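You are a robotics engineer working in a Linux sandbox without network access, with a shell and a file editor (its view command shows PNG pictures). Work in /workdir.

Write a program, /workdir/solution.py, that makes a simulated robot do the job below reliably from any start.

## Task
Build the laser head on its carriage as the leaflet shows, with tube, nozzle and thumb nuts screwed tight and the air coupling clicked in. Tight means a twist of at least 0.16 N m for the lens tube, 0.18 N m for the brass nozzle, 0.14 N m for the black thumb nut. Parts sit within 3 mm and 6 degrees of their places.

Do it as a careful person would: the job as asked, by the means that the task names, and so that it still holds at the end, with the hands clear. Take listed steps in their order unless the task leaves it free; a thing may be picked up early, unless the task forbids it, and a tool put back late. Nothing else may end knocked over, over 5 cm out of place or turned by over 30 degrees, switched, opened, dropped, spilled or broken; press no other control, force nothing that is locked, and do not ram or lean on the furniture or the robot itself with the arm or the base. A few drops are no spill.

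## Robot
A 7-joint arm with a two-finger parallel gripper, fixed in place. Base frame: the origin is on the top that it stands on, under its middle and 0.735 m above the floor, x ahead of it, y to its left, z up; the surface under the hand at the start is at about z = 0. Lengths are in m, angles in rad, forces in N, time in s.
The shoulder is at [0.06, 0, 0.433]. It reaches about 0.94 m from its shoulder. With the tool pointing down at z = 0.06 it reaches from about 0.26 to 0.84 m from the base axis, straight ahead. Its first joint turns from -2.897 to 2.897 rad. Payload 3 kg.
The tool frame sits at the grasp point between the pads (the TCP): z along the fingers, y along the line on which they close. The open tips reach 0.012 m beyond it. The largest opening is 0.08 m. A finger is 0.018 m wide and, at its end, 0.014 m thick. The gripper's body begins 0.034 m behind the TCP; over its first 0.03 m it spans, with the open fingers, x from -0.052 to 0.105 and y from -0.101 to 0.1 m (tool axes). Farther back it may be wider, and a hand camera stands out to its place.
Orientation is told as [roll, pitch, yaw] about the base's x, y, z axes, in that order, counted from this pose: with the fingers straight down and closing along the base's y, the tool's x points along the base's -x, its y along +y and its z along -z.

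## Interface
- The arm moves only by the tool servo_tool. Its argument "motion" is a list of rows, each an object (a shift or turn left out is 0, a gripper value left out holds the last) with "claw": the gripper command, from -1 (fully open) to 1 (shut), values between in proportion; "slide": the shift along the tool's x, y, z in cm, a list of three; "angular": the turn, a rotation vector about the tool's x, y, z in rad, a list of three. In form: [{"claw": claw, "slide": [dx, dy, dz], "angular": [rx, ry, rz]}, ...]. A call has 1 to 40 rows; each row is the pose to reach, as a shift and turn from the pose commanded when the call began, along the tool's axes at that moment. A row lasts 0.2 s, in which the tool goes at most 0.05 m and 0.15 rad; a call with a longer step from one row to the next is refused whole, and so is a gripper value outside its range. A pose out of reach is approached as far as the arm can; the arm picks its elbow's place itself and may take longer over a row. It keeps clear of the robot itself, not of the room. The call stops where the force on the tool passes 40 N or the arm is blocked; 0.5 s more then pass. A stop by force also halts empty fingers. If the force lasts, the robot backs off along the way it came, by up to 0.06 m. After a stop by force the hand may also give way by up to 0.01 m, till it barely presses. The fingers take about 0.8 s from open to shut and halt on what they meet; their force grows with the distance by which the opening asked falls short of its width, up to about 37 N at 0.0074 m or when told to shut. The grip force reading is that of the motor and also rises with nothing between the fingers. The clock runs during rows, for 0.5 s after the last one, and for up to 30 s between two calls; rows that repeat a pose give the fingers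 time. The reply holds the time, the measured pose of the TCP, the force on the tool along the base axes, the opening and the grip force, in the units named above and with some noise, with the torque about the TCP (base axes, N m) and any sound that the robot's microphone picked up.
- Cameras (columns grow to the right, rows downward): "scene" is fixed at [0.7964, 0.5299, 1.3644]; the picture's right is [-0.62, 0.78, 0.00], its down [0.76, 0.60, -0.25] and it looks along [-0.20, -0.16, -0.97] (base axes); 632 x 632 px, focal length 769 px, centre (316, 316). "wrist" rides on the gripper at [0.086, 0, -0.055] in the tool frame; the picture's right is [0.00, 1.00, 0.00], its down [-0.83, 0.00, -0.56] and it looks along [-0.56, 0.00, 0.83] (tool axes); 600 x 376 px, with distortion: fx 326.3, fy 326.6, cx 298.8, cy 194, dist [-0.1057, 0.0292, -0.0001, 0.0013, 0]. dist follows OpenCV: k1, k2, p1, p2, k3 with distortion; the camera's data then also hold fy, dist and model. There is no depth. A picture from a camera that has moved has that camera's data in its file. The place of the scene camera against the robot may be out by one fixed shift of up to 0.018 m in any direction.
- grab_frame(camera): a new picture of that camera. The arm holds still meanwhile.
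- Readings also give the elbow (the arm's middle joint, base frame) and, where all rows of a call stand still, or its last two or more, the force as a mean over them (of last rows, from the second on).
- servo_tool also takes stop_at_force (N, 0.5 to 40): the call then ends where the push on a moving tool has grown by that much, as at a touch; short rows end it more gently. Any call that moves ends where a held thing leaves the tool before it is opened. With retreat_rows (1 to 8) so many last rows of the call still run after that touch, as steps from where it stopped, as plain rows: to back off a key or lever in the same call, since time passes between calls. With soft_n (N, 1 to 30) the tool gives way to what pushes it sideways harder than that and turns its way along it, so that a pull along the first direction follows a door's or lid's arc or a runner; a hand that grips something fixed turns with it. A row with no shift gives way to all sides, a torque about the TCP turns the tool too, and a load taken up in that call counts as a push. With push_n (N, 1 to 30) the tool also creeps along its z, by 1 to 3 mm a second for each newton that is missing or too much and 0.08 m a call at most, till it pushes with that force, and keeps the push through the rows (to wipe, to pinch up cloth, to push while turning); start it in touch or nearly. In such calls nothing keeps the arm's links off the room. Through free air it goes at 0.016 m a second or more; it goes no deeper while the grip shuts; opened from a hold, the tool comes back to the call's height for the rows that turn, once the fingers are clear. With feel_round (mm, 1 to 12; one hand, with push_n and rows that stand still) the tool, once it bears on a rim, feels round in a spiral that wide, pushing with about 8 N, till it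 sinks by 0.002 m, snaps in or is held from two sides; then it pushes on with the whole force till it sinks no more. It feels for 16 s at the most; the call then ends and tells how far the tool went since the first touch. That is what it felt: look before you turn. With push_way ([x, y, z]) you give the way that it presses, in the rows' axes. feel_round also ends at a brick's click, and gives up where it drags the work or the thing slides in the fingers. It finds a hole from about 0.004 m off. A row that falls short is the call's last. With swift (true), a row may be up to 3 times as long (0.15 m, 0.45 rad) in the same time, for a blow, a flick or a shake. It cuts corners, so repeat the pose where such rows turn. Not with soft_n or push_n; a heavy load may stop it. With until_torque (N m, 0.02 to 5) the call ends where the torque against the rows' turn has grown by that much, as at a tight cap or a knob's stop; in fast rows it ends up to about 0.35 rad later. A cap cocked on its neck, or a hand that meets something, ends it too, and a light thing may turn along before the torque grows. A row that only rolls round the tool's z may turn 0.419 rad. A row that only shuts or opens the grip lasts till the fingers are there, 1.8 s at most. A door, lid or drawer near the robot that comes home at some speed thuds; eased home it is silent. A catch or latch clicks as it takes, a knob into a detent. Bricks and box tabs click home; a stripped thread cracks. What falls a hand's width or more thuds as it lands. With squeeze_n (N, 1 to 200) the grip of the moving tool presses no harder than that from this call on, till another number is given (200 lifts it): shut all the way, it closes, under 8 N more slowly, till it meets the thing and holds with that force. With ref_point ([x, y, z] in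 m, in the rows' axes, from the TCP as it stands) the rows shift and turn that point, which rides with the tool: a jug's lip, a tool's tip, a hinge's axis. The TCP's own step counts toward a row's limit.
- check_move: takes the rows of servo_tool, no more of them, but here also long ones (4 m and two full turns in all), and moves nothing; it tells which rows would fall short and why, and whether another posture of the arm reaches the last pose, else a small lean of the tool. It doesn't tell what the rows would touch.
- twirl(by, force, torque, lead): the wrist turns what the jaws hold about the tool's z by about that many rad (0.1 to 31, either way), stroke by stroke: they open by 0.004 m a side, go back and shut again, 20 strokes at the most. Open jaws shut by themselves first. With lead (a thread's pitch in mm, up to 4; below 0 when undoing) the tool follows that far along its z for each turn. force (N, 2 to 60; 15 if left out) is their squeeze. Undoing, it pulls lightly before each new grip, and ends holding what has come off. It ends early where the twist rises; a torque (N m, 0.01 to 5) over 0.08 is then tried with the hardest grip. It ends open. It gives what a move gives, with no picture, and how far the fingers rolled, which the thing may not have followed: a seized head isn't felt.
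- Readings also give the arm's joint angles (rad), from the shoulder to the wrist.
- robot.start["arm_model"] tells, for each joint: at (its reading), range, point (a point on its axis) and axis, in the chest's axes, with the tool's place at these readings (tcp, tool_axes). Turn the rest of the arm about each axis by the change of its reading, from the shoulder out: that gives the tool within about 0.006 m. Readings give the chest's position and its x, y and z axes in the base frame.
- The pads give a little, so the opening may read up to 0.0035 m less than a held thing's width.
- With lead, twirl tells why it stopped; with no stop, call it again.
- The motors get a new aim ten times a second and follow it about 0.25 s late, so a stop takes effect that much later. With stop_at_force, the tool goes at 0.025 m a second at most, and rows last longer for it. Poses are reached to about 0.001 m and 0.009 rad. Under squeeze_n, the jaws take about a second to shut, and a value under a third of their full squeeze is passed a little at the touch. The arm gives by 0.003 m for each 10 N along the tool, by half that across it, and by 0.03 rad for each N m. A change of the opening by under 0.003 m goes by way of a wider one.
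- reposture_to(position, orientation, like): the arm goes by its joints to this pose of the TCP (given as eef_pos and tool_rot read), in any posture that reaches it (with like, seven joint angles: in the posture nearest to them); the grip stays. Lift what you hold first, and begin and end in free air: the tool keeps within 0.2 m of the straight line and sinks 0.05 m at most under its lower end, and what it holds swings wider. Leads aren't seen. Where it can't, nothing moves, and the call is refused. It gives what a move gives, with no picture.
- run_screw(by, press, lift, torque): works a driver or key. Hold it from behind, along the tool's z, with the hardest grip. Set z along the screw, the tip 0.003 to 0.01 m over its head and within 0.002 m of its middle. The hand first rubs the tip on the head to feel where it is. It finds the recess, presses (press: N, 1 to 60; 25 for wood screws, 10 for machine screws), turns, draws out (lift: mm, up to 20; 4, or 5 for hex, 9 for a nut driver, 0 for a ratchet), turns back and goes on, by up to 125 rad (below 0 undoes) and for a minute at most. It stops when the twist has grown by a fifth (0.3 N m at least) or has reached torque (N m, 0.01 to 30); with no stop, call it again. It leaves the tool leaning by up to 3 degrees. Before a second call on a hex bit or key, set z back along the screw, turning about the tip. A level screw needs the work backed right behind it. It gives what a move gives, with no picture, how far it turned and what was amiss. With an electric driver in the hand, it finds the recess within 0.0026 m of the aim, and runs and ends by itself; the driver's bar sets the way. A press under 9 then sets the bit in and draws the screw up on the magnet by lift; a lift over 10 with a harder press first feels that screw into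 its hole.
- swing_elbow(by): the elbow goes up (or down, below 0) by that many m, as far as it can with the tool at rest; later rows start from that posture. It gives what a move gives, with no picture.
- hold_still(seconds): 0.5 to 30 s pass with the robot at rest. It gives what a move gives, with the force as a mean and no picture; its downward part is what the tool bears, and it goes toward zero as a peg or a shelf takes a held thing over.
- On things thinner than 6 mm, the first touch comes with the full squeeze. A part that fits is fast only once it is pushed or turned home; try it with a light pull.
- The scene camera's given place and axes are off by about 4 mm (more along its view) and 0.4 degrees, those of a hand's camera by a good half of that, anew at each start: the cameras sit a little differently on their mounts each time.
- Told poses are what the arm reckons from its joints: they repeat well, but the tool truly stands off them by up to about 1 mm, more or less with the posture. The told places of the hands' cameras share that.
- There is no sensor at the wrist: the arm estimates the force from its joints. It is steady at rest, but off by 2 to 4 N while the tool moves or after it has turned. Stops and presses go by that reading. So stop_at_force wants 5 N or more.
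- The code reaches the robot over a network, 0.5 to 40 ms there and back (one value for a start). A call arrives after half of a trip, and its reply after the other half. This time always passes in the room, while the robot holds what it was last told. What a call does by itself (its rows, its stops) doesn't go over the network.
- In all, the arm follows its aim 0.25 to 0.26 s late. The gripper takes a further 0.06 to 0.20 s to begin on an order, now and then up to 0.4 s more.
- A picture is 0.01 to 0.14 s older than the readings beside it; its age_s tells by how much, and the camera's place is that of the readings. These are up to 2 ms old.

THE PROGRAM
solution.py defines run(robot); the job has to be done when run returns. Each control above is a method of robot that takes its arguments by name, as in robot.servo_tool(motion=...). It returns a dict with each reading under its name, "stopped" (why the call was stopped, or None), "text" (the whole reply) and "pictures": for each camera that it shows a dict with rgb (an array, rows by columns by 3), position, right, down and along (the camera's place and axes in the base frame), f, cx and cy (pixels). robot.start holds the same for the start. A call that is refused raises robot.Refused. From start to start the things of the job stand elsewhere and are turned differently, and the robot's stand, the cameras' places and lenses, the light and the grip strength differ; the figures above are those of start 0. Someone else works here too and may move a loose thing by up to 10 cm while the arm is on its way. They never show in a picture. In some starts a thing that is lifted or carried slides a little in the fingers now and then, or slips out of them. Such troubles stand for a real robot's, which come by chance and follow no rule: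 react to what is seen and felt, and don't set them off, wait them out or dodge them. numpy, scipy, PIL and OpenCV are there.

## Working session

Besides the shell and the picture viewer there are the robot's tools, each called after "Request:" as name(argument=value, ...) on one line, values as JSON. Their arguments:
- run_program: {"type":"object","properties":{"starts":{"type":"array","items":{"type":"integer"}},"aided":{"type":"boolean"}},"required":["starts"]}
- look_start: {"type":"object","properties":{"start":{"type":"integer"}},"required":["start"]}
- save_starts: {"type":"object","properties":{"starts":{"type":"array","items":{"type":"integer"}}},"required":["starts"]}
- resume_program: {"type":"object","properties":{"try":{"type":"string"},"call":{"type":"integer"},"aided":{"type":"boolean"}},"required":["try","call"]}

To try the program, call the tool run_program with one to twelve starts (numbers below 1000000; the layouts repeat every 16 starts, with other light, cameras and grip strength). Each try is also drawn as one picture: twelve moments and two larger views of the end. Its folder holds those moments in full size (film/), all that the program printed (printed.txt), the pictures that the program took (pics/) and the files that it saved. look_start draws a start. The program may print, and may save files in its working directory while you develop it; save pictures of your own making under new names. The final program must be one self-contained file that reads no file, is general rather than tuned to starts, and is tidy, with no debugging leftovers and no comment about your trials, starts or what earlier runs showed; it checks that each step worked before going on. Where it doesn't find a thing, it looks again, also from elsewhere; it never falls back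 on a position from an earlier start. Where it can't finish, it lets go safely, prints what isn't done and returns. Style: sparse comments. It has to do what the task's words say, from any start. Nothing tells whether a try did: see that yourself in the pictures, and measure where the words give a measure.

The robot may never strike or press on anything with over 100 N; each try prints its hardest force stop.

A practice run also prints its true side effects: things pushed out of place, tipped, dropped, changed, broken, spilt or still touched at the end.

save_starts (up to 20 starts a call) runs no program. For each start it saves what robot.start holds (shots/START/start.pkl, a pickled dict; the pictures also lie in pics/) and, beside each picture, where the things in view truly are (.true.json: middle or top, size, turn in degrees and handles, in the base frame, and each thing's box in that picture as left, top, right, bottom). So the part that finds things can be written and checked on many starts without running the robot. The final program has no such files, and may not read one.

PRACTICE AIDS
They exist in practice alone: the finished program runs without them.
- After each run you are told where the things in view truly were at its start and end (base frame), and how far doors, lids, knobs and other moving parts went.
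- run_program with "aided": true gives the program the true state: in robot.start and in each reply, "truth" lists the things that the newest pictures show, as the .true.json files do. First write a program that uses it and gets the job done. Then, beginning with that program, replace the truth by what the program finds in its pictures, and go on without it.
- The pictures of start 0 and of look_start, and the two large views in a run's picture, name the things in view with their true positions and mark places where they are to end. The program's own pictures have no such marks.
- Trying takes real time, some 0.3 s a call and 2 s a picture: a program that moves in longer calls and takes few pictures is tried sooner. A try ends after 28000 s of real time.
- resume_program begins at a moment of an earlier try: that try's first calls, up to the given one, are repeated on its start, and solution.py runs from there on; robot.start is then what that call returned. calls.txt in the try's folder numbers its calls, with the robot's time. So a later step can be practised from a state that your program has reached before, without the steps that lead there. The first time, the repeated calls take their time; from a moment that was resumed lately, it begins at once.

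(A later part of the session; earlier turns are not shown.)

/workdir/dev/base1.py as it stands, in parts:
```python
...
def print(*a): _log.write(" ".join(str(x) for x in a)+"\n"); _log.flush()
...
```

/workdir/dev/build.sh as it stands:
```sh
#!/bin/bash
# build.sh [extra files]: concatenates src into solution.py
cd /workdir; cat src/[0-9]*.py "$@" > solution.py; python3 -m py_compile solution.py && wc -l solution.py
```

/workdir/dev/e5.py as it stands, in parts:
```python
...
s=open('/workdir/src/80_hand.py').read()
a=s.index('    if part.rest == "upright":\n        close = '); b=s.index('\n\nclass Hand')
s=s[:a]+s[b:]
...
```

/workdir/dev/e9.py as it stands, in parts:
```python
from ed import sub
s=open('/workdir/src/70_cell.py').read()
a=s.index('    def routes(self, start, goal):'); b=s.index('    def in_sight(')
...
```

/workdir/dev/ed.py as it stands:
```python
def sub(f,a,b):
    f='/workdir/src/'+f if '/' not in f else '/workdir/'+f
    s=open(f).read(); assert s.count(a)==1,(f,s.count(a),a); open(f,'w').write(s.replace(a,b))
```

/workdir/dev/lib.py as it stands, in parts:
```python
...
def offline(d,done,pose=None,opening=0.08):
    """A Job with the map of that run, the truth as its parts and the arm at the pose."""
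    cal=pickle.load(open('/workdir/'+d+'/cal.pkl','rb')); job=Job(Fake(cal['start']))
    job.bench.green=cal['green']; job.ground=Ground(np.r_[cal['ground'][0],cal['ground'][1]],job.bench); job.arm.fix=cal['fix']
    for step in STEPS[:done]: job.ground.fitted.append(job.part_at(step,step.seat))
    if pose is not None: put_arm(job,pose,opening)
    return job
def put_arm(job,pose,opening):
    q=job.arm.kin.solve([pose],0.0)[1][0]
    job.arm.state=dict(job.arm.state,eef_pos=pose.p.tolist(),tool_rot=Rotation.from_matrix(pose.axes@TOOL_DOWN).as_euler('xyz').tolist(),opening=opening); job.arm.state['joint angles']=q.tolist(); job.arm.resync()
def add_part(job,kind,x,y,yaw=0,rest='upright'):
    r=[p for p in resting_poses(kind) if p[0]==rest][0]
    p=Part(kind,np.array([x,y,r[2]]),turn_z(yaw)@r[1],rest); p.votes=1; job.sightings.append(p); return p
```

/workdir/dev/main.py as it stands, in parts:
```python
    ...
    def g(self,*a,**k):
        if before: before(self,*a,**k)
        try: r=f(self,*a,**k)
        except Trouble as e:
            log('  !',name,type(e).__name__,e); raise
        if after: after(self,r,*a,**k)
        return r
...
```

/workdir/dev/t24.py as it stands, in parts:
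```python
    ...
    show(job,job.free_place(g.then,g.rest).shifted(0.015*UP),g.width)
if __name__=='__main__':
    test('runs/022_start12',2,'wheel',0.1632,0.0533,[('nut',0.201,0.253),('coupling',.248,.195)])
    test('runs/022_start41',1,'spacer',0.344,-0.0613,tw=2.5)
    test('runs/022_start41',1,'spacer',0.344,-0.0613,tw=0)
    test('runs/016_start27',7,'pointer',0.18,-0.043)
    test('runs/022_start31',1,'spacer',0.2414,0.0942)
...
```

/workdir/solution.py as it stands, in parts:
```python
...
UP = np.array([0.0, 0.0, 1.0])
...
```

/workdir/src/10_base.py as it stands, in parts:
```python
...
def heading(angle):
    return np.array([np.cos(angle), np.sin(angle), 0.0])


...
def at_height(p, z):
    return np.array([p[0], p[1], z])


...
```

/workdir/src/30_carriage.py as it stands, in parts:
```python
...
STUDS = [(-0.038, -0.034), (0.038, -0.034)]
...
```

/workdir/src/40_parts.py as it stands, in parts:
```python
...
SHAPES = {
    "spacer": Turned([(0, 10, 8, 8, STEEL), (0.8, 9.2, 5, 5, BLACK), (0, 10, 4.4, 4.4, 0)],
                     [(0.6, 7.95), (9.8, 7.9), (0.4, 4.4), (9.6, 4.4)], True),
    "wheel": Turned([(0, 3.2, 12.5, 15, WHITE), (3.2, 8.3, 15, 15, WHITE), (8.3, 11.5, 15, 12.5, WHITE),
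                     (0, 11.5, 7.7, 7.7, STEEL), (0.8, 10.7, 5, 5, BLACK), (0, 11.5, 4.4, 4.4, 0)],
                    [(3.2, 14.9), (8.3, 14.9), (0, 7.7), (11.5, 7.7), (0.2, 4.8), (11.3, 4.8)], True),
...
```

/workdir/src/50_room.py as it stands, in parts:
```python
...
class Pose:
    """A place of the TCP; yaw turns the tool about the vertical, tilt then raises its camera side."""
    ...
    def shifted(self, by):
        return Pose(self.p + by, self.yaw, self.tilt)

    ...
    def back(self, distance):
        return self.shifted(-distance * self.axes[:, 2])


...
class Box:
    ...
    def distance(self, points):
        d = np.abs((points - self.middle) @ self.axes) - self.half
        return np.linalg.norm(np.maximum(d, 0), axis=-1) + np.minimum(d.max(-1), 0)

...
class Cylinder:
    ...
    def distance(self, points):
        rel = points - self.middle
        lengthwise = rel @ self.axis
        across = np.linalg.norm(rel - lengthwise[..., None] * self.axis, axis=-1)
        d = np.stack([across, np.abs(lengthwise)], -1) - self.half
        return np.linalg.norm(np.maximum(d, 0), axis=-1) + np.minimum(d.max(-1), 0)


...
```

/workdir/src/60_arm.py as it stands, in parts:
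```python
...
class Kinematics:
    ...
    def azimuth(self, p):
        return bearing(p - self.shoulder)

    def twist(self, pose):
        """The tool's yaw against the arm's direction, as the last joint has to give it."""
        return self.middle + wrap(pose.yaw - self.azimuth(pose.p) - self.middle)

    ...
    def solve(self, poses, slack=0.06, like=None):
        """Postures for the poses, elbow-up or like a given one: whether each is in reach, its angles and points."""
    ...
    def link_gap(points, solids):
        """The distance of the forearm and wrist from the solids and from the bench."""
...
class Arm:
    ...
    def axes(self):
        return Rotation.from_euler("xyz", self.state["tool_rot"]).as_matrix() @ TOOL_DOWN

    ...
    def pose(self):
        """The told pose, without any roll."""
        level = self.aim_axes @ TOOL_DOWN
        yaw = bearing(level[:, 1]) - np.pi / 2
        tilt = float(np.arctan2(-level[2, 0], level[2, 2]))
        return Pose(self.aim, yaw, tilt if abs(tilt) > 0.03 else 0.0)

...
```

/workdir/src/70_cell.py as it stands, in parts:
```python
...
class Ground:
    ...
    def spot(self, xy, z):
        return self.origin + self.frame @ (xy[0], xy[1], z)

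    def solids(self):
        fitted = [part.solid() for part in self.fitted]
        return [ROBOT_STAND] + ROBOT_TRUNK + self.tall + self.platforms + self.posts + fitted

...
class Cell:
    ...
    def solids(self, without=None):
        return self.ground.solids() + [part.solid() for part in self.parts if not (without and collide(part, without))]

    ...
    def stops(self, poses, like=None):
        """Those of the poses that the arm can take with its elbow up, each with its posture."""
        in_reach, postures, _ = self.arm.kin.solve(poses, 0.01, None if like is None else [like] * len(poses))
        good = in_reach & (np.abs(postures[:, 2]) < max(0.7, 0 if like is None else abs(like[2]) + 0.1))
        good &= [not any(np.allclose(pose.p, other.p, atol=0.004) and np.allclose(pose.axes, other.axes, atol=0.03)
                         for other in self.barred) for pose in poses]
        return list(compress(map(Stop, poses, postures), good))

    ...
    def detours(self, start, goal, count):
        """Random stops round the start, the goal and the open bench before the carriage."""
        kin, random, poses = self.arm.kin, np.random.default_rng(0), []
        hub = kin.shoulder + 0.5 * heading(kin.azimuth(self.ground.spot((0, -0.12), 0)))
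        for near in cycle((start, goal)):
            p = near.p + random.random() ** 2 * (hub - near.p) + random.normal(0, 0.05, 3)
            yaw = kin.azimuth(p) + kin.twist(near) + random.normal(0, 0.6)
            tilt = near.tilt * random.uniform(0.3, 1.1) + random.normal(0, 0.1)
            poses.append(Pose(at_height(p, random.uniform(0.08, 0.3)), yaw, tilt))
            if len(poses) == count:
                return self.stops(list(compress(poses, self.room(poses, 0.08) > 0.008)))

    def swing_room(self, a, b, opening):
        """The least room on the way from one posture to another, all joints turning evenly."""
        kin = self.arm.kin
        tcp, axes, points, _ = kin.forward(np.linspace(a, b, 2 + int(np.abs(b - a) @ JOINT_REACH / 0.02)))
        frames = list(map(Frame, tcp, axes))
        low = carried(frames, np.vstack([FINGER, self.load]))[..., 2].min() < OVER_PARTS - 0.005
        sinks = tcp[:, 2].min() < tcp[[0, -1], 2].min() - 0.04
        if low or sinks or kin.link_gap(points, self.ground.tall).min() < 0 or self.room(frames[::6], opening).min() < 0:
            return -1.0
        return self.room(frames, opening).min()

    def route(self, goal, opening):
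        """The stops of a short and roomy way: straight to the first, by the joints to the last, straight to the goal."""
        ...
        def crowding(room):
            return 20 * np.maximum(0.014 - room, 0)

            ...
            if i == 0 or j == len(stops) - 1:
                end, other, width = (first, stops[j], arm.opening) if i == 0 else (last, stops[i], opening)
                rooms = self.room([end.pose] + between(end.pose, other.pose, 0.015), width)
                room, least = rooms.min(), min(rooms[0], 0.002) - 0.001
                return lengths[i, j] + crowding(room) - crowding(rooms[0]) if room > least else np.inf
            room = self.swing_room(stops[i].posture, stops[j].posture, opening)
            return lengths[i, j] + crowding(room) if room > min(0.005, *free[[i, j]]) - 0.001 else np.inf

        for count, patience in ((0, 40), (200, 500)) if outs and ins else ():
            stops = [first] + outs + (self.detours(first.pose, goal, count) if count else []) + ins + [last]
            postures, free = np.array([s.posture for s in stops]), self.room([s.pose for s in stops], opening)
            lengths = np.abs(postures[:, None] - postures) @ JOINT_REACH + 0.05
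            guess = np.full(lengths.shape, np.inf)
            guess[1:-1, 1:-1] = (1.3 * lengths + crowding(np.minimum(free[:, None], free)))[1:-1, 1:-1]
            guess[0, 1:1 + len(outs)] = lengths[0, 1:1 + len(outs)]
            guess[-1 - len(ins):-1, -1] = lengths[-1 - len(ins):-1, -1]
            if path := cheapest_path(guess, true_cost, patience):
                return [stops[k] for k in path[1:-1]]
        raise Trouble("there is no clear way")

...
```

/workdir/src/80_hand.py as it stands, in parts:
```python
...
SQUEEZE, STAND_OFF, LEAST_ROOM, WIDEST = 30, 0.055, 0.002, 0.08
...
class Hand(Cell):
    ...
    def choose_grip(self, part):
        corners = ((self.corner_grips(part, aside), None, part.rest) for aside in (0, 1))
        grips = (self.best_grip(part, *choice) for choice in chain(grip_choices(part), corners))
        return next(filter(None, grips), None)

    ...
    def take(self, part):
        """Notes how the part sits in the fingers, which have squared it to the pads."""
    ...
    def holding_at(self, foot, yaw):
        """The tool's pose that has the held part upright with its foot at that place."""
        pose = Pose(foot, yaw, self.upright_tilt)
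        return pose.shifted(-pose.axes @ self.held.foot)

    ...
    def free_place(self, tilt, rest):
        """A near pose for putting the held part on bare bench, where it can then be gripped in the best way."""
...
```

View /workdir/runs/022_start41/pics/000_scene.png

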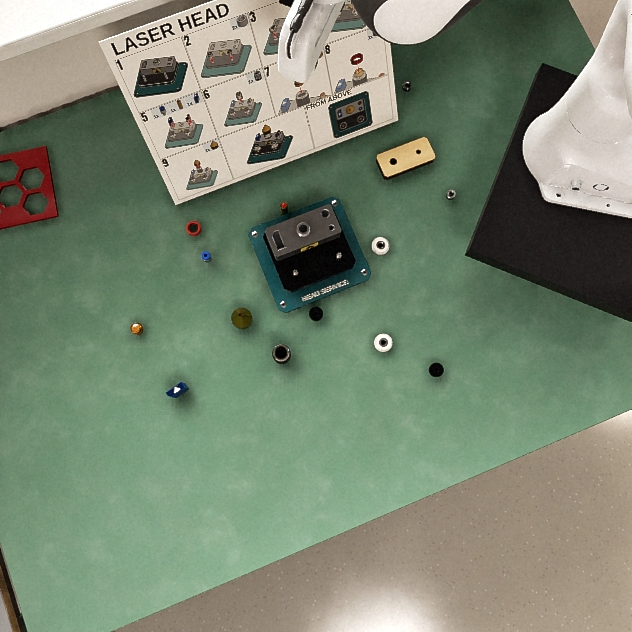

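View /workdir/runs/022_start41/film.png

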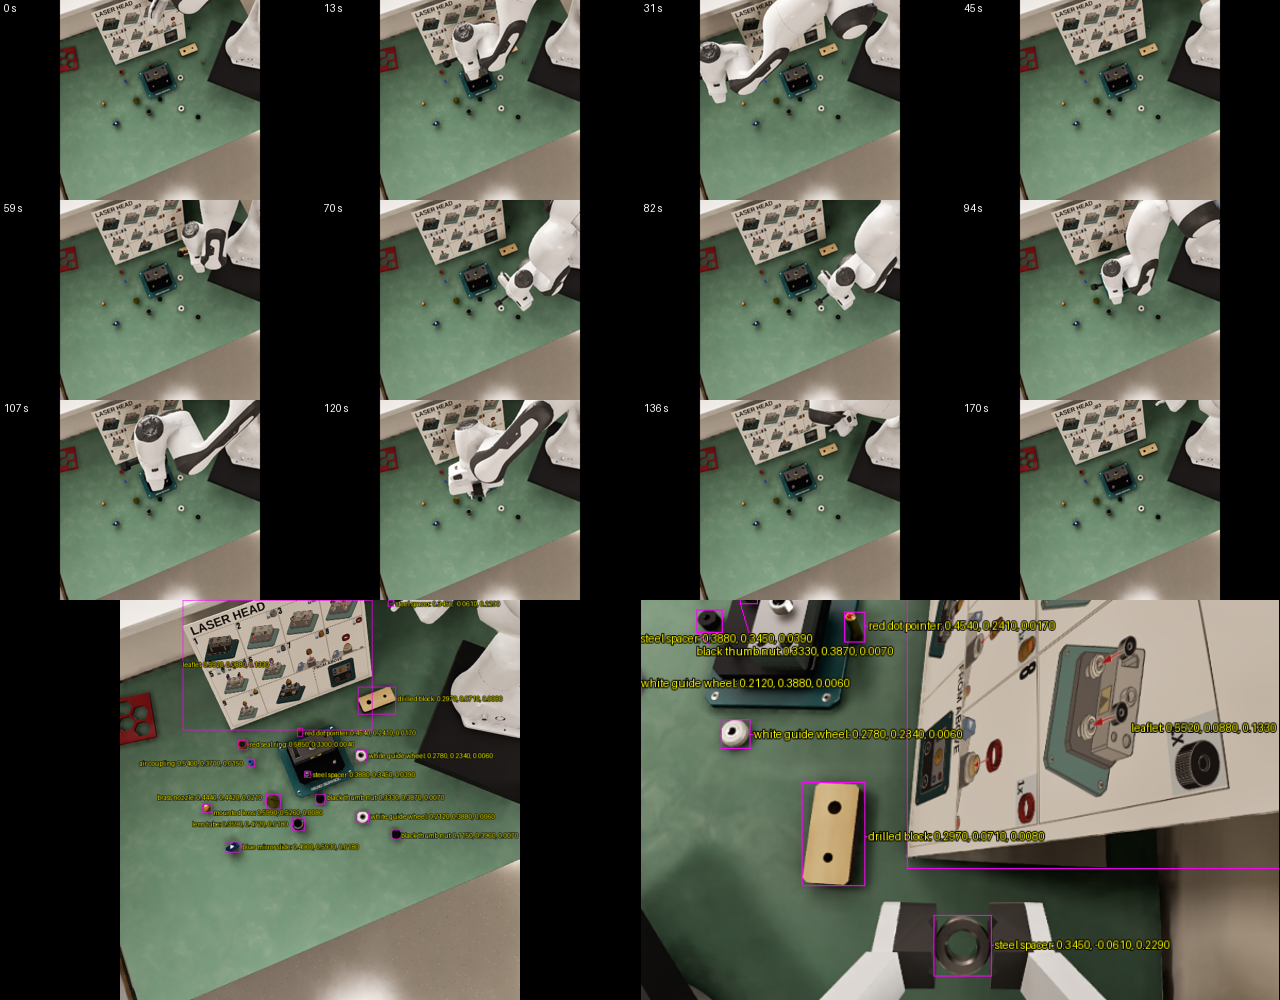

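```bash
cd /workdir; grep -vE "^\s*(VIEW|SEE)" runs/022_start41/log.txt | cut -c1-170 | tail -32; cd dev; cat > t25.py <<'E'
from lib import *
job=offline('runs/022_start41',1); g=job.ground; s=g.sheet
print('origin',g.origin,np.degrees(g.yaw),'shoulder',job.arm.kin.shoulder)
for x in (-1,1):
  for z in (-1,1): print('sheet',s.middle+s.axes@(x*s.half[0],-s.half[1],z*s.half[2]))
print('wall',g.wall.middle-g.wall.axes[:,1]*g.wall.half[1],g.wall.axes[:,1],g.wall.distance(np.array([0.344,-0.061,0.0])))
print(job.arm.kin.limits.T)
E
python3 t25.py
```

```text
  ! put_down Trouble there is no clear way
PUT spacer 0.8200009976069773 upright
  ! travel Trouble there is no clear way
  ! put_down Trouble there is no clear way
PUT spacer 0.8200009976069773 upright
  ! travel Trouble there is no clear way
  ! put_down Trouble there is no clear way
PUT spacer 0.8200009976069773 upright
  ! travel Trouble there is no clear way
  ! put_down Trouble there is no clear way
PUT spacer 0.8200009976069773 upright
  ! travel Trouble there is no clear way
  ! put_down Trouble there is no clear way
PUT spacer 0.8200009976069773 upright
  ! travel Trouble there is no clear way
  ! put_down Trouble there is no clear way
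PUT spacer 0.8200009976069773 upright
  ! travel Trouble there is no clear way
  ! put_down Trouble there is no clear way
PUT spacer 0.8200009976069773 upright
  ! travel Trouble there is no clear way
  ! put_down Trouble there is no clear way
PUT spacer 0.8200009976069773 upright
  ! travel Trouble there is no clear way
  ! put_down Trouble there is no clear way
  ! install Trouble there is no clear way
PUT spacer 0.8200009976069773 upright
  ! travel Trouble there is no clear way
  ! put_down Trouble there is no clear way
  #60 servo 40 {'stop_at_force': 10} 168.1 [0.344, -0.0613, 0.2105] [0.001, 0.82, -2.304] F [2.1, 1.1, -1.7] o 0.015 30.0 q [-0.8, 1.5, 3.0, 1.8, 1.5, 0.4] 
  #61 servo 7 {'stop_at_force': 10} 170.0 [0.3443, -0.0611, 0.2399] [0.0, 0.822, -2.304] F [-3.6, 2.0, -0.4] o 0.015 30.2 q [-0.6, 1.1, 3.0, 1.6, 1.3, 0.5] 
END cpu 58.068471982
origin [0.3841 0.2924 0.    ] 225.05099037510826 shoulder [0.0601 0.     0.4329]
sheet [ 0.6311  0.3115 -0.0088]
sheet [0.736  0.2068 0.2691]
sheet [ 0.3231  0.003  -0.0088]
sheet [ 0.428  -0.1018  0.2691]
wall [0.6149 0.0197 0.25  ] [ 0.7077 -0.7065  0.    ] 0.1347064355409442
[[-2.8623 -1.7279 -2.8623  0.1047 -2.8623 -0.576  -3.6477]
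 [ 2.8623  1.7279  2.8623  3.0369  2.8623  3.1241  2.0769]]
```

```bash
cd /workdir/dev; cat > t26.py <<'E'
from lib import *
job=offline('runs/022_start41',1); kin=job.arm.kin
r=np.random.default_rng(0)
# free space in the corridor between the trunk and the leaflet's end
for az in (-0.25,-0.15,-0.05,0.05,0.15,0.25,0.35,0.45):
    n=3000; t=time.time()
    R=r.uniform(0.12,0.4,n); Z=r.uniform(0.07,0.45,n); TW=r.uniform(-2.1,3.6,n); TI=r.uniform(-0.7,0.85,n)
    poses=[Pose(at_height(kin.shoulder+R[i]*heading(az),Z[i]),az+TW[i],TI[i]) for i in range(n)]
    room=job.room(poses,0.03); ok=room>0.008
    idx=np.where(ok)[0]; good,q,pts=kin.solve([poses[i] for i in idx],0.01)
    good&=(np.abs(q[:,2])<0.7)&(kin.link_gap(pts,job.ground.tall)>0.0)
    idx=idx[good]
    print('az %.2f room ok %d all ok %d %.1fs'%(az,ok.sum(),len(idx),time.time()-t),'z hist',np.histogram(Z[idx],np.arange(0.05,0.46,0.05))[0],'tw hist',np.histogram(np.degrees(TW[idx]),np.arange(-120,211,30))[0],'R',np.percentile(R[idx],[5,50,95]).round(2))
E
python3 t26.py
```

```text
az -0.25 room ok 1068 all ok 663 0.9s z hist [ 29  58  35  42  83 109 158 149] tw hist [48 59 79 69 72 66 54 68 52 52 43] R [0.18 0.26 0.33]
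az -0.15 room ok 1202 all ok 780 0.8s z hist [ 19  47  30  61 108 136 182 197] tw hist [40 61 85 82 81 80 86 69 81 72 41] R [0.19 0.27 0.35]
az -0.05 room ok 1312 all ok 883 0.8s z hist [ 21  46  47  81 137 155 194 202] tw hist [63 80 91 91 95 89 70 84 68 89 63] R [0.18 0.28 0.37]
az 0.05 room ok 1651 all ok 1157 0.9s z hist [ 36  77  63 115 166 232 213 255] tw hist [ 74 117 115 124 109  96 118 137  80 126  61] R [0.19 0.3  0.38]
az 0.15 room ok 1803 all ok 1281 0.8s z hist [ 44  92 108 133 186 197 260 261] tw hist [ 84 108 140 120 124 120 138 127 118 112  88] R [0.19 0.31 0.39]
az 0.25 room ok 1925 all ok 1440 0.8s z hist [ 67 145 154 201 182 201 244 246] tw hist [129 131 141 132 132 163 148 134 139 109  80] R [0.2  0.31 0.39]
az 0.35 room ok 2099 all ok 1603 0.9s z hist [ 86 223 200 185 193 198 244 274] tw hist [123 147 156 174 161 168 159 158 133 132  91] R [0.2  0.31 0.39]
az 0.45 room ok 2147 all ok 1612 0.9s z hist [119 217 187 206 184 199 247 253] tw hist [131 163 146 141 151 167 153 137 158 162 102] R [0.2  0.31 0.39]
```

```bash
cd /workdir/dev; python3 - <<'E'
from ed import sub
sub('70_cell.py','''        in_reach, postures, _ = self.arm.kin.solve(poses, 0.01, None if like is None else [like] * len(poses))
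        good = in_reach & (np.abs(postures[:, 2]) < max(0.7, 0 if like is None else abs(like[2]) + 0.1))
''','''        kin = self.arm.kin
        good, postures, points = kin.solve(poses, 0.01, None if like is None else [like] * len(poses))
        good &= np.abs(postures[:, 2]) < max(0.7, 0 if like is None else abs(like[2]) + 0.1)
        good &= kin.link_gap(points, self.ground.tall) > 0
''')
sub('70_cell.py','''        kin, random, poses = self.arm.kin, np.random.default_rng(0), []
''','''        kin, random, poses = self.arm.kin, np.random.default_rng(count), []
''')
sub('70_cell.py','''            tilt = near.tilt * random.uniform(0.3, 1.1) + random.normal(0, 0.1)
            poses.append(Pose(at_height(p, random.uniform(0.08, 0.3)), yaw, tilt))
''','''            tilt = near.tilt * random.uniform(0, 1.1) + random.normal(0, 0.1)
            poses.append(Pose(at_height(p, 0.08 + 0.34 * random.random() ** 1.5), yaw, tilt))
''')
sub('70_cell.py','''((0, 40), (200, 500))''','''((0, 40), (200, 300), (800, 600))''')
sub('70_cell.py','''            guess[1:-1, 1:-1] = (1.3 * lengths + crowding(np.minimum(free[:, None], free)))[1:-1, 1:-1]
''','''            guess[1:-1, 1:-1] = (1.3 * lengths + count / 100 * lengths ** 2
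                                 + crowding(np.minimum(free[:, None], free)))[1:-1, 1:-1]
''')
E
cat ed.py; cat > t27.py <<'E'
from lib import *
from multiprocessing import Pool
def way(job,goal,op):
    t=time.time()
    try: r=job.route(goal,op)
    except Trouble: return 'NO %.1fs'%(time.time()-t)
    return '%d stops %.1fs room %d'%(len(r),time.time()-t,1000*min([job.swing_room(a.posture,b.posture,op) for a,b in zip(r,r[1:])]+[0.1]))
CASES=[('runs/022_start41',1,'spacer',0.344,-0.0613),('runs/022_start12',2,'wheel',0.1632,0.0533),('runs/016_start27',7,'pointer',0.18,-0.043)]
def one(seed):
    cv2.setNumThreads(1); r=np.random.default_rng(seed); d,done,kind,x,y=CASES[[0,0,1,0,2][seed%5]]
    job=offline(d,done)
    while True:
        x1,y1=np.array([x,y])+r.normal(size=2)*0.012*(seed>4)
        if min(s.distance(np.array([x1,y1,0.005])) for s in job.solids())>SHAPES[kind].radius+0.001: break
    put_arm(job,Pose(job.ground.spot(STUDS[0],0.1),r.uniform(-1.5,3)+job.arm.kin.azimuth(job.ground.origin)),0.02); p=add_part(job,kind,x1,y1)
    out='%d %s (%.3f %.3f)'%(seed,kind,x1,y1)
    for k in range(15):
        g=job.choose_grip(p)
        if not g: return out+' none'
        w=way(job,g.pose.back(STAND_OFF),g.opening); out+=' | tw %.0f tilt %.2f IN %s'%(np.degrees(job.arm.kin.twist(g.pose)),g.pose.tilt,w)
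        if w[0]!='N': break
        job.failed+=2*[g.pose]
    put_arm(job,g.pose,g.width); job.take(p)
    goal=job.free_place(g.then,g.rest).shifted(0.015*UP) if g.pose.tilt else job.holding_at(job.ground.spot(STUDS[1],0.082),g.pose.yaw+0.8)
    return out+' OUT '+way(job,goal,g.width)
if __name__=='__main__':
    with Pool(2) as P:
        for s in P.imap(one,range(int(sys.argv[1]),int(sys.argv[2]))): print(s[:230])
E
time python3 t27.py 0 20
```

```text
def sub(f,a,b):
    f='/workdir/src/'+f if '/' not in f else '/workdir/'+f
    s=open(f).read(); assert s.count(a)==1,(f,s.count(a),a); open(f,'w').write(s.replace(a,b))
0 spacer (0.344 -0.061) | tw 36 tilt -0.62 IN 7 stops 0.3s room 4 OUT 7 stops 0.4s room 4
1 spacer (0.344 -0.061) | tw 36 tilt -0.62 IN 7 stops 0.3s room 4 OUT 7 stops 0.4s room 4
2 wheel (0.163 0.053) | tw 129 tilt -0.62 IN 2 stops 0.1s room 5 OUT 5 stops 1.0s room 5
3 spacer (0.344 -0.061) | tw 60 tilt -0.62 IN 7 stops 2.2s room 5 OUT 8 stops 0.4s room 11
4 pointer (0.180 -0.043) | tw 188 tilt -0.62 IN 2 stops 0.1s room 4 OUT 2 stops 0.1s room 9
5 spacer (0.334 -0.077) | tw 40 tilt -0.50 IN 6 stops 0.4s room 5 OUT 7 stops 0.4s room 23
6 spacer (0.313 -0.063) | tw 62 tilt -0.50 IN 7 stops 0.4s room 6 OUT 5 stops 0.6s room 5
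7 wheel (0.163 0.057) | tw 127 tilt -0.62 IN 2 stops 0.1s room 8 OUT 4 stops 1.0s room 4
8 spacer (0.323 -0.077) | tw 28 tilt -0.50 IN 8 stops 0.3s room 7 OUT 2 stops 0.1s room 5
9 pointer (0.170 -0.040) | tw 188 tilt -0.62 IN 2 stops 0.1s room 9 OUT 2 stops 0.1s room 9
10 spacer (0.331 -0.070) | tw 39 tilt -0.50 IN 5 stops 0.4s room 5 OUT 7 stops 0.5s room 11
11 spacer (0.344 -0.045) | tw -123 tilt 0.72 IN 11 stops 2.1s room 4 OUT 8 stops 3.0s room 5
12 wheel (0.163 0.066) | tw 122 tilt -0.62 IN 2 stops 0.1s room 6 OUT 2 stops 0.1s room 16
13 spacer (0.366 -0.098) | tw 30 tilt -0.62 IN 6 stops 0.3s room 5 OUT 5 stops 0.4s room 10
14 pointer (0.188 -0.055) | tw 179 tilt -0.50 IN 2 stops 0.1s room 14 OUT 2 stops 0.1s room 10
15 spacer (0.327 -0.073) | tw 51 tilt -0.50 IN 11 stops 1.9s room 5 OUT 7 stops 0.4s room 6
16 spacer (0.337 -0.054) | tw 35 tilt -0.62 IN 7 stops 0.3s room 5 OUT 6 stops 0.7s room 4
17 wheel (0.176 0.057) | tw 143 tilt -0.52 IN 2 stops 0.2s room 8 OUT 2 stops 0.1s room 5
18 spacer (0.339 -0.075) | tw 27 tilt -0.50 IN 7 stops 0.3s room 10 OUT 2 stops 0.1s room 21
19 pointer (0.176 -0.031) | tw 183 tilt -0.62 IN 2 stops 0.1s room 5 OUT 2 stops 0.1s room 9
real	0m28.580s
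user	0m54.265s
sys	0m1.214s
```

```bash
cd /workdir/dev; python3 - <<'E'
from ed import sub
sub('70_cell.py','''return 20 * np.maximum(0.014 - room, 0)''','''return 60 * np.maximum(0.014 - room, 0)''')
E
time python3 t27.py 0 20
```

```text
0 spacer (0.344 -0.061) | tw 36 tilt -0.62 IN 7 stops 0.4s room 8 OUT 7 stops 0.4s room 4
1 spacer (0.344 -0.061) | tw 36 tilt -0.62 IN 7 stops 0.4s room 8 OUT 7 stops 0.4s room 4
2 wheel (0.163 0.053) | tw 129 tilt -0.62 IN 2 stops 0.1s room 12 OUT 5 stops 1.0s room 5
3 spacer (0.344 -0.061) | tw 60 tilt -0.62 IN 8 stops 2.3s room 4 OUT 7 stops 0.4s room 5
4 pointer (0.180 -0.043) | tw 188 tilt -0.62 IN 2 stops 0.3s room 28 OUT 2 stops 0.1s room 9
5 spacer (0.334 -0.077) | tw 40 tilt -0.50 IN 6 stops 0.4s room 5 OUT 7 stops 0.5s room 23
6 spacer (0.313 -0.063) | tw 62 tilt -0.50 IN 7 stops 0.5s room 6 OUT 6 stops 0.5s room 15
7 wheel (0.163 0.057) | tw 127 tilt -0.62 IN 2 stops 0.1s room 8 OUT 4 stops 0.9s room 4
8 spacer (0.323 -0.077) | tw 28 tilt -0.50 IN 8 stops 0.3s room 7 OUT 2 stops 0.1s room 5
9 pointer (0.170 -0.040) | tw 188 tilt -0.62 IN 2 stops 0.1s room 9 OUT 2 stops 0.1s room 9
10 spacer (0.331 -0.070) | tw 39 tilt -0.50 IN 5 stops 0.3s room 5 OUT 7 stops 0.5s room 11
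11 spacer (0.344 -0.045) | tw -123 tilt 0.72 IN 11 stops 1.9s room 4 OUT 8 stops 2.9s room 5
12 wheel (0.163 0.066) | tw 122 tilt -0.62 IN 2 stops 0.2s room 6 OUT 2 stops 0.1s room 16
13 spacer (0.366 -0.098) | tw 30 tilt -0.62 IN 6 stops 0.3s room 5 OUT 5 stops 0.4s room 10
14 pointer (0.188 -0.055) | tw 179 tilt -0.50 IN 2 stops 0.1s room 14 OUT 2 stops 0.1s room 10
15 spacer (0.327 -0.073) | tw 51 tilt -0.50 IN 9 stops 2.0s room 4 OUT 6 stops 0.4s room 15
16 spacer (0.337 -0.054) | tw 35 tilt -0.62 IN 7 stops 0.4s room 5 OUT 6 stops 0.8s room 4
17 wheel (0.176 0.057) | tw 143 tilt -0.52 IN 2 stops 0.1s room 8 OUT 2 stops 0.1s room 5
18 spacer (0.339 -0.075) | tw 27 tilt -0.50 IN 7 stops 0.3s room 10 OUT 2 stops 0.1s room 21
19 pointer (0.176 -0.031) | tw 183 tilt -0.62 IN 2 stops 0.2s room 30 OUT 2 stops 0.1s room 9
real	0m28.948s
user	0m55.279s
sys	0m1.453s
```

```bash
cd /workdir; cat dev/dbg.py; cat dev/main.py; dev/build.sh dev/dbg.py dev/main.py
```

```text
import pickle as _pk, time as _tm
_log=open("log.txt","w")
def log(*a): _log.write(" ".join(str(x) for x in a)+"\n"); _log.flush()
np.set_printoptions(precision=4,suppress=True,linewidth=200)
class Tap:
    """Records pictures and calls."""
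    def __init__(s,r):
        s.r=r; s.start=r.start; s.Refused=r.Refused; s.n=0; s.last=r.start; s.tag=''; s.truth=r.start.get('truth')
    def __getattr__(s,name):
        f=getattr(s.r,name)
        def g(**kw):
            try: r=f(**kw)
            except s.Refused as e: log('  REFUSED',name,kw,e); raise
            s.n+=1
            if r.get('truth') is not None: s.truth=r['truth']
            if name=='grab_frame':
                pic=r['pictures'][kw['camera']]
                _pk.dump(dict(pic=pic,cam=kw['camera'],truth=r.get('truth'),tag=s.tag,state={k:v for k,v in s.last.items() if k not in('pictures','truth')}),open(f'g{s.n:04d}.pkl','wb'))
                log(f'  #{s.n} picture',kw['camera'],s.tag)
            elif name!='check_move':
                s.last=r; l=r
                extra=[x[:400] for x in l['text'].split('\n') if not x.startswith(('time','eef_pos','tool_rot','force','ft_torque','opening','grasp_force','joint','elbow','chest','mean'))]
                log(f'  #{s.n}',name[:5],len(kw.get('motion',[])),{k:v for k,v in kw.items() if k not in('motion','position','orientation','like')} or '',l['time'],l['eef_pos'],l['tool_rot'],'F',l['force'],'o',l['opening'],l['grasp_force'],'q',np.round(l['joint angles'],1)[1:].tolist(),extra or '')
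            else: log(f'  #{s.n} check',r['text'][:200])
            return r
        return g

def truth_of(robot,kind=None):
    N={'steel spacer':'spacer','white guide wheel':'wheel','black thumb nut':'nut','red dot pointer':'pointer','air coupling':'coupling','blue mirror slide':'slide','lens tube':'tube','mounted lens':'lens','red seal ring':'ring','brass nozzle':'nozzle'}
    return [(N[t['name']],t['centre'],t['tilt'],t['yaw']) for t in (robot.truth or []) if t['name'] in N and kind in (None,N[t['name']])]
def _wrap(cls,name,before=None,after=None):
    f=getattr(cls,name)
    def g(self,*a,**k):
        if before: before(self,*a,**k)
        try: r=f(self,*a,**k)
        except Trouble as e:
            log('  !',name,type(e).__name__,e); raise
        if after: after(self,r,*a,**k)
        return r
    setattr(cls,name,g)
def _ps(ps): return ' '.join('%s%s(%.3f %.3f t%.2f v%.2f)'%(p.kind,'' if p.rest=='upright' else '/'+p.rest,p.middle[0],p.middle[1],p.trust,p.votes) for p in ps)
def _inst(s,step): s.robot.tag=step.name; log('STEP',step.name,'call',s.robot.n)
def _save(s):
    _pk.dump(dict(fix=s.arm.fix,scene_fix=np.zeros(6),origin=s.ground.origin,frame=s.ground.frame,ground=_pk_ground(s.ground),green=s.bench.green,start={k:v for k,v in s.robot.start.items() if k not in('pictures','truth')}),open('cal.pkl','wb'))
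def _pk_ground(g): return (g.origin,g.yaw)
def _surv(s,r,*a): log('MAP',s.ground.origin,np.degrees(s.ground.yaw),s.arm.fix,s.ground.leaflet_known,_ps(s.parts)); _save(s)
_wrap(Job,'install',_inst)
_wrap(Cell,'survey',None,_surv)
_wrap(Cell,'note',None,lambda s,r,*a:log('  saw',_ps(r)))
_wrap(Cell,'travel')
_wrap(Hand,'choose_grip',None,lambda s,r,p:log('  ! no grip',p.kind,p.middle,p.rest) if r is None else log('  grip',p.kind,r.pose.p,p.rest,'tw %.0f tilt %.2f open %.3f then %.2f %s'%(np.degrees(s.arm.kin.twist(r.pose)),r.pose.tilt,r.opening,r.then,r.rest)))
_wrap(Hand,'take',None,lambda s,r,p:log('TOOK',p.kind,p.middle,s.held.middle*1000,'open',s.held_opening,truth_of(s.robot,p.kind)))
def _rel(s,step):
    return ((s.held_now().foot-s.ground.spot(step.xy,0))@s.arm.axes*1000).round(1) if s.held else None
def _true_hold(s):
    p=s.held_now(); c=[t for t in truth_of(s.robot,p.kind) if np.linalg.norm(np.array(t[1])-p.middle)<0.03]
    return [(((np.array(t[1])-p.middle)@s.arm.axes*1000).round(1),t[2]) for t in c]
_wrap(Hand,'measure_hold',None,lambda s,r:(log('HOLD',s.held.kind,(r[0]*1000).round(1),round(r[1],2),'true',_true_hold(s)),_pk.dump((s.held.kind,s.held.middle,s.held.axes),open('h%04d.pkl'%s.robot.n,'wb'))))
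_wrap(Job,'insert',None,lambda s,r,step:log('IN',step.name,_rel(s,step),step.start))
_wrap(Job,'fasten',None,lambda s,r,step:log('FAST',step.name,r))
_wrap(Job,'feel_foot',None,lambda s,r,step:log('FOOT',step.name,None if r is None else round((r-step.seat)*1000,1)))
_wrap(Job,'take_back',lambda s,step,f:log('TAKEBACK',step.name,f))
_wrap(Hand,'put_down',lambda s,t,r:log('PUT',s.held.kind,t,r))
_wrap(Hand,'check_fingers'); _wrap(Hand,'pick'); _wrap(Hand,'free_place')
_run=run
def run(robot):
    t=Tap(robot)
    try: _run(t)
    finally: log('END cpu',_tm.process_time())
2016 solution.py
```

Request:
run_program(starts=[41,12,57,28], aided=true)

```text
start 41: the program crashed; ended at 0 s after 0 calls; force stops 0; side effects: none; picture: runs/023_start41/film.png
truly, at the start (base frame, m): blue mirror slide middle [0.49, 0.593, 0.018], turned -31.0 degrees; red dot pointer middle [0.454, 0.241, 0.017], turned -132.0 degrees; mounted lens middle [0.599, 0.526, 0.008], turned -92.0 degrees; red seal ring middle [0.585, 0.33, 0.004], turned -11.0 degrees; steel spacer middle [0.2, 0.101, 0.005], turned -36.0 degrees; white guide wheel middle [0.278, 0.234, 0.006], turned -121.0 degrees; steel spacer middle [0.345, -0.06, 0.005], turned 142.0 degrees; white guide wheel middle [0.212, 0.388, 0.006], turned -57.0 degrees; air coupling middle [0.54, 0.37, 0.015], turned -45.0 degrees; lens tube middle [0.359, 0.472, 0.018], turned 125.0 degrees; brass nozzle middle [0.444, 0.442, 0.021], turned 9.0 degrees; black thumb nut middle [0.115, 0.396, 0.007], turned -115.0 degrees; black thumb nut middle [0.333, 0.387, 0.007], turned -147.0 degrees; leaflet middle [0.552, 0.088, 0.133], turned -135.0 degrees; drilled block middle [0.297, 0.071, 0.008], turned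 -135.0 degrees
truly, at the end (base frame, m): blue mirror slide middle [0.49, 0.593, 0.018], turned -31.0 degrees; red dot pointer middle [0.454, 0.241, 0.017], turned -132.0 degrees; mounted lens middle [0.599, 0.526, 0.008], turned -92.0 degrees; red seal ring middle [0.585, 0.33, 0.004], turned -11.0 degrees; steel spacer middle [0.2, 0.101, 0.005], turned -36.0 degrees; white guide wheel middle [0.278, 0.234, 0.006], turned -121.0 degrees; steel spacer middle [0.345, -0.06, 0.005], turned 142.0 degrees; white guide wheel middle [0.212, 0.388, 0.006], turned -57.0 degrees; air coupling middle [0.54, 0.37, 0.015], turned -45.0 degrees; lens tube middle [0.359, 0.472, 0.018], turned 125.0 degrees; brass nozzle middle [0.444, 0.442, 0.021], turned 9.0 degrees; black thumb nut middle [0.115, 0.396, 0.007], turned -115.0 degrees; black thumb nut middle [0.333, 0.387, 0.007], turned -147.0 degrees; leaflet middle [0.552, 0.088, 0.133], turned -135.0 degrees; drilled block middle [0.297, 0.071, 0.008], turned -135.0 degrees
Traceback (most recent call last):
  File "solution.py", line 2015, in run
    try: _run(t)
         ~~~~^^^
  File "solution.py", line 1940, in run
    job.survey([step.kind for step in STEPS])
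    ~~~~~~~~~~^^^^^^^^^^^^^^^^^^^^^^^^^^^^^^^
  File "solution.py", line 1982, in g
    try: r=f(self,*a,**k)
           ~^^^^^^^^^^^^^
  File "solution.py", line 1373, in survey
    views = self.calibrate(self.find_carriage())
  File "solution.py", line 1352, in calibrate
    self.travel(goal, 0.08)
    ~~~~~~~~~~~^^^^^^^^^^^^
  File "solution.py", line 1982, in g
    try: r=f(self,*a,**k)
           ~^^^^^^^^^^^^^
  File "solution.py", line 1249, in travel
    stops = self.route(goal, opening or arm.opening)
  File "solution.py", line 1214, in route
    outs, ins = self.lifts(first), self.lifts(last)
                ~~~~~~~~~~^^^^^^^
  File "solution.py", line 1183, in lifts
    lifts = self.stops([pose.shifted(rise * way) for rise in rises if rise for way in ways], stop.posture)
  File "solution.py", line 1170, in stops
    good, postures, points = kin.solve(poses, 0.01, None if like is None else [like] * len(poses))
                             ~~~~~~~~~^^^^^^^^^^^^^^^^^^^^^^^^^^^^^^^^^^^^^^^^^^^^^^^^^^^^^^^^^^^^
  File "solution.py", line 903, in solve
    q = np.clip(q, low, high)
ValueError: operands could not be broadcast together with shapes (0,) (7,) (7,)

start 12: the program crashed; ended at 0 s after 0 calls; force stops 0; side effects: none; picture: runs/023_start12/film.png
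truly, at the start (base frame, m): blue mirror slide middle [0.677, 0.273, 0.018], turned -9.0 degrees; red dot pointer middle [0.401, 0.072, 0.017], turned 113.0 degrees; mounted lens middle [0.592, 0.161, 0.008], turned -19.0 degrees; red seal ring middle [0.721, 0.131, 0.004], turned -68.0 degrees; steel spacer middle [0.576, 0.243, 0.005], turned -168.0 degrees; white guide wheel middle [0.164, 0.054, 0.006], turned 85.0 degrees; steel spacer middle [0.563, 0.29, 0.005], turned 179.0 degrees; white guide wheel middle [0.398, 0.291, 0.006], turned 72.0 degrees; air coupling middle [0.249, 0.195, 0.015], turned 87.0 degrees; lens tube middle [0.462, 0.066, 0.018], turned 100.0 degrees; brass nozzle middle [0.364, 0.206, 0.021], turned 102.0 degrees; black thumb nut middle [0.204, 0.253, 0.007], turned -6.0 degrees; black thumb nut middle [0.366, 0.133, 0.007], turned -17.0 degrees; leaflet middle [0.477, -0.091, 0.133], turned 174.0 degrees
truly, at the end (base frame, m): blue mirror slide middle [0.677, 0.273, 0.018], turned -9.0 degrees; red dot pointer middle [0.401, 0.072, 0.017], turned 113.0 degrees; mounted lens middle [0.592, 0.161, 0.008], turned -19.0 degrees; red seal ring middle [0.721, 0.131, 0.004], turned -68.0 degrees; steel spacer middle [0.576, 0.243, 0.005], turned -168.0 degrees; white guide wheel middle [0.164, 0.054, 0.006], turned 85.0 degrees; steel spacer middle [0.563, 0.29, 0.005], turned 179.0 degrees; white guide wheel middle [0.398, 0.291, 0.006], turned 72.0 degrees; air coupling middle [0.249, 0.195, 0.015], turned 87.0 degrees; lens tube middle [0.462, 0.066, 0.018], turned 100.0 degrees; brass nozzle middle [0.364, 0.206, 0.021], turned 102.0 degrees; black thumb nut middle [0.204, 0.253, 0.007], turned -6.0 degrees; black thumb nut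 middle [0.366, 0.133, 0.007], turned -17.0 degrees; leaflet middle [0.477, -0.091, 0.133], turned 174.0 degrees
Traceback (most recent call last):
  File "solution.py", line 2015, in run
    try: _run(t)
         ~~~~^^^
  File "solution.py", line 1940, in run
    job.survey([step.kind for step in STEPS])
    ~~~~~~~~~~^^^^^^^^^^^^^^^^^^^^^^^^^^^^^^^
  File "solution.py", line 1982, in g
    try: r=f(self,*a,**k)
           ~^^^^^^^^^^^^^
  File "solution.py", line 1373, in survey
    views = self.calibrate(self.find_carriage())
  File "solution.py", line 1352, in calibrate
    self.travel(goal, 0.08)
    ~~~~~~~~~~~^^^^^^^^^^^^
  File "solution.py", line 1982, in g
    try: r=f(self,*a,**k)
           ~^^^^^^^^^^^^^
  File "solution.py", line 1249, in travel
    stops = self.route(goal, opening or arm.opening)
  File "solution.py", line 1214, in route
    outs, ins = self.lifts(first), self.lifts(last)
                ~~~~~~~~~~^^^^^^^
  File "solution.py", line 1183, in lifts
    lifts = self.stops([pose.shifted(rise * way) for rise in rises if rise for way in ways], stop.posture)
  File "solution.py", line 1170, in stops
    good, postures, points = kin.solve(poses, 0.01, None if like is None else [like] * len(poses))
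                             ~~~~~~~~~^^^^^^^^^^^^^^^^^^^^^^^^^^^^^^^^^^^^^^^^^^^^^^^^^^^^^^^^^^^^
  File "solution.py", line 903, in solve
    q = np.clip(q, low, high)
ValueError: operands could not be broadcast together with shapes (0,) (7,) (7,)

start 57: the program crashed; ended at 2563 s after 1027 calls; force stops 0; side effects: none; picture: runs/023_start57/film.png
truly, at the start (base frame, m): blue mirror slide middle [0.49, 0.593, 0.018], turned -31.0 degrees; red dot pointer middle [0.454, 0.241, 0.017], turned -132.0 degrees; mounted lens middle [0.599, 0.526, 0.008], turned -92.0 degrees; red seal ring middle [0.585, 0.33, 0.004], turned -11.0 degrees; steel spacer middle [0.2, 0.101, 0.005], turned -36.0 degrees; white guide wheel middle [0.278, 0.234, 0.006], turned -121.0 degrees; steel spacer middle [0.345, -0.06, 0.005], turned 142.0 degrees; white guide wheel middle [0.212, 0.388, 0.006], turned -57.0 degrees; air coupling middle [0.54, 0.37, 0.015], turned -45.0 degrees; lens tube middle [0.359, 0.472, 0.018], turned 125.0 degrees; brass nozzle middle [0.444, 0.442, 0.021], turned 9.0 degrees; black thumb nut middle [0.115, 0.396, 0.007], turned -115.0 degrees; black thumb nut middle [0.333, 0.387, 0.007], turned -147.0 degrees
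truly, at the end (base frame, m): blue mirror slide middle [0.49, 0.593, 0.018], turned -31.0 degrees; red dot pointer middle [0.454, 0.241, 0.017], turned -132.0 degrees; mounted lens middle [0.599, 0.526, 0.008], turned -92.0 degrees; red seal ring middle [0.585, 0.33, 0.004], turned -11.0 degrees; steel spacer middle [0.333, 0.292, 0.039], turned -8.0 degrees; white guide wheel middle [0.278, 0.234, 0.006], turned -121.0 degrees; steel spacer middle [0.388, 0.345, 0.039], turned -62.0 degrees; white guide wheel middle [0.212, 0.388, 0.006], turned -57.0 degrees; air coupling middle [0.54, 0.37, 0.015], turned -45.0 degrees; lens tube middle [0.359, 0.472, 0.018], turned 125.0 degrees; brass nozzle middle [0.444, 0.442, 0.021], turned 9.0 degrees; black thumb nut middle [0.115, 0.396, 0.007], turned -115.0 degrees; black thumb nut middle [0.333, 0.387, 0.007], turned -147.0 degrees; drilled block middle [0.297, 0.071, 0.008], turned -135.0 degrees; leaflet middle [0.552, 0.088, 0.133], turned -135.0 degrees
th("solution.py")["run"](Robot())
  File "solution.py", line 2015, in run
    try: _run(t)
         ~~~~^^^
  File "solution.py", line 1942, in run
    job.install(left[0])
    ~~~~~~~~~~~^^^^^^^^^
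  File "solution.py", line 1982, in g
    try: r=f(self,*a,**k)
           ~^^^^^^^^^^^^^
  File "solution.py", line 1917, in install
    self.fetch(step.kind)
    ~~~~~~~~~~^^^^^^^^^^^
  File "solution.py", line 1744, in fetch
    grip = self.pick(kind)
  File "solution.py", line 1982, in g
    try: r=f(self,*a,**k)
           ~^^^^^^^^^^^^^
  File "solution.py", line 1611, in pick
    planned = self.approach(part)
  File "solution.py", line 1600, in approach
    self.travel(grip.pose.back(STAND_OFF), grip.opening)
    ~~~~~~~~~~~^^^^^^^^^^^^^^^^^^^^^^^^^^^^^^^^^^^^^^^^^
  File "solution.py", line 1982, in g
    try: r=f(self,*a,**k)
           ~^^^^^^^^^^^^^
  File "solution.py", line 1249, in travel
    stops = self.route(goal, opening or arm.opening)
  File "solution.py", line 1214, in route
    outs, ins = self.lifts(first), self.lifts(last)
                ~~~~~~~~~~^^^^^^^
  File "solution.py", line 1183, in lifts
    lifts = self.stops([pose.shifted(rise * way) for rise in rises if rise for way in ways], stop.posture)
  File "solution.py", line 1170, in stops
    good, postures, points = kin.solve(poses, 0.01, None if like is None else [like] * len(poses))
                             ~~~~~~~~~^^^^^^^^^^^^^^^^^^^^^^^^^^^^^^^^^^^^^^^^^^^^^^^^^^^^^^^^^^^^
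  File "solution.py", line 903, in solve
    q = np.clip(q, low, high)
    return _wrapfunc(a, 'clip', a_min, a_max, out=out, **kwargs)
    return _wrapit(obj, method, *args, **kwds)
    result = getattr(arr, method)(*args, **kwds)
    return um.clip(a, min, max, out=out, **kwargs)
           ~~~~~~~^^^^^^^^^^^^^^^^^^^^^^^^^^^^^^^^
ValueError: operands could not be broadcast together with shapes (0,) (7,) (7,)

start 28: the program ran to its end; ended at 1233 s after 393 calls; force stops 0; side effects: none; picture: runs/023_start28/film.png
truly, at the start (base frame, m): blue mirror slide middle [0.677, 0.273, 0.018], turned -9.0 degrees; red dot pointer middle [0.401, 0.072, 0.017], turned 113.0 degrees; mounted lens middle [0.592, 0.161, 0.008], turned -19.0 degrees; red seal ring middle [0.721, 0.131, 0.004], turned -68.0 degrees; steel spacer middle [0.576, 0.243, 0.005], turned -168.0 degrees; white guide wheel middle [0.164, 0.054, 0.006], turned 85.0 degrees; steel spacer middle [0.563, 0.29, 0.005], turned 179.0 degrees; white guide wheel middle [0.398, 0.291, 0.006], turned 72.0 degrees; air coupling middle [0.249, 0.195, 0.015], turned 87.0 degrees; lens tube middle [0.462, 0.066, 0.018], turned 100.0 degrees; brass nozzle middle [0.364, 0.206, 0.021], turned 102.0 degrees; black thumb nut middle [0.204, 0.253, 0.007], turned -6.0 degrees; black thumb nut middle [0.366, 0.133, 0.007], turned -17.0 degrees; leaflet middle [0.477, -0.091, 0.133], turned 174.0 degrees
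truly, at the end (base frame, m): blue mirror slide middle [0.524, 0.16, 0.06], turned 178.0 degrees; red dot pointer middle [0.436, 0.147, 0.059], turned 125.0 degrees; white guide wheel middle [0.442, 0.22, 0.05], turned 43.0 degrees; white guide wheel middle [0.518, 0.22, 0.05], turned 60.0 degrees; air coupling middle [0.436, 0.173, 0.065], turned 50.0 degrees; lens tube middle [0.48, 0.16, 0.078], turned -161.0 degrees; brass nozzle middle [0.48, 0.16, 0.11], turned -148.0 degrees; black thumb nut middle [0.442, 0.22, 0.062], turned 131.0 degrees; black thumb nut middle [0.518, 0.22, 0.062], turned -9.0 degrees; leaflet middle [0.477, -0.091, 0.133], turned 174.0 degrees; drilled block middle [0.26, 0.09, 0.008], turned 180.0 degrees
```

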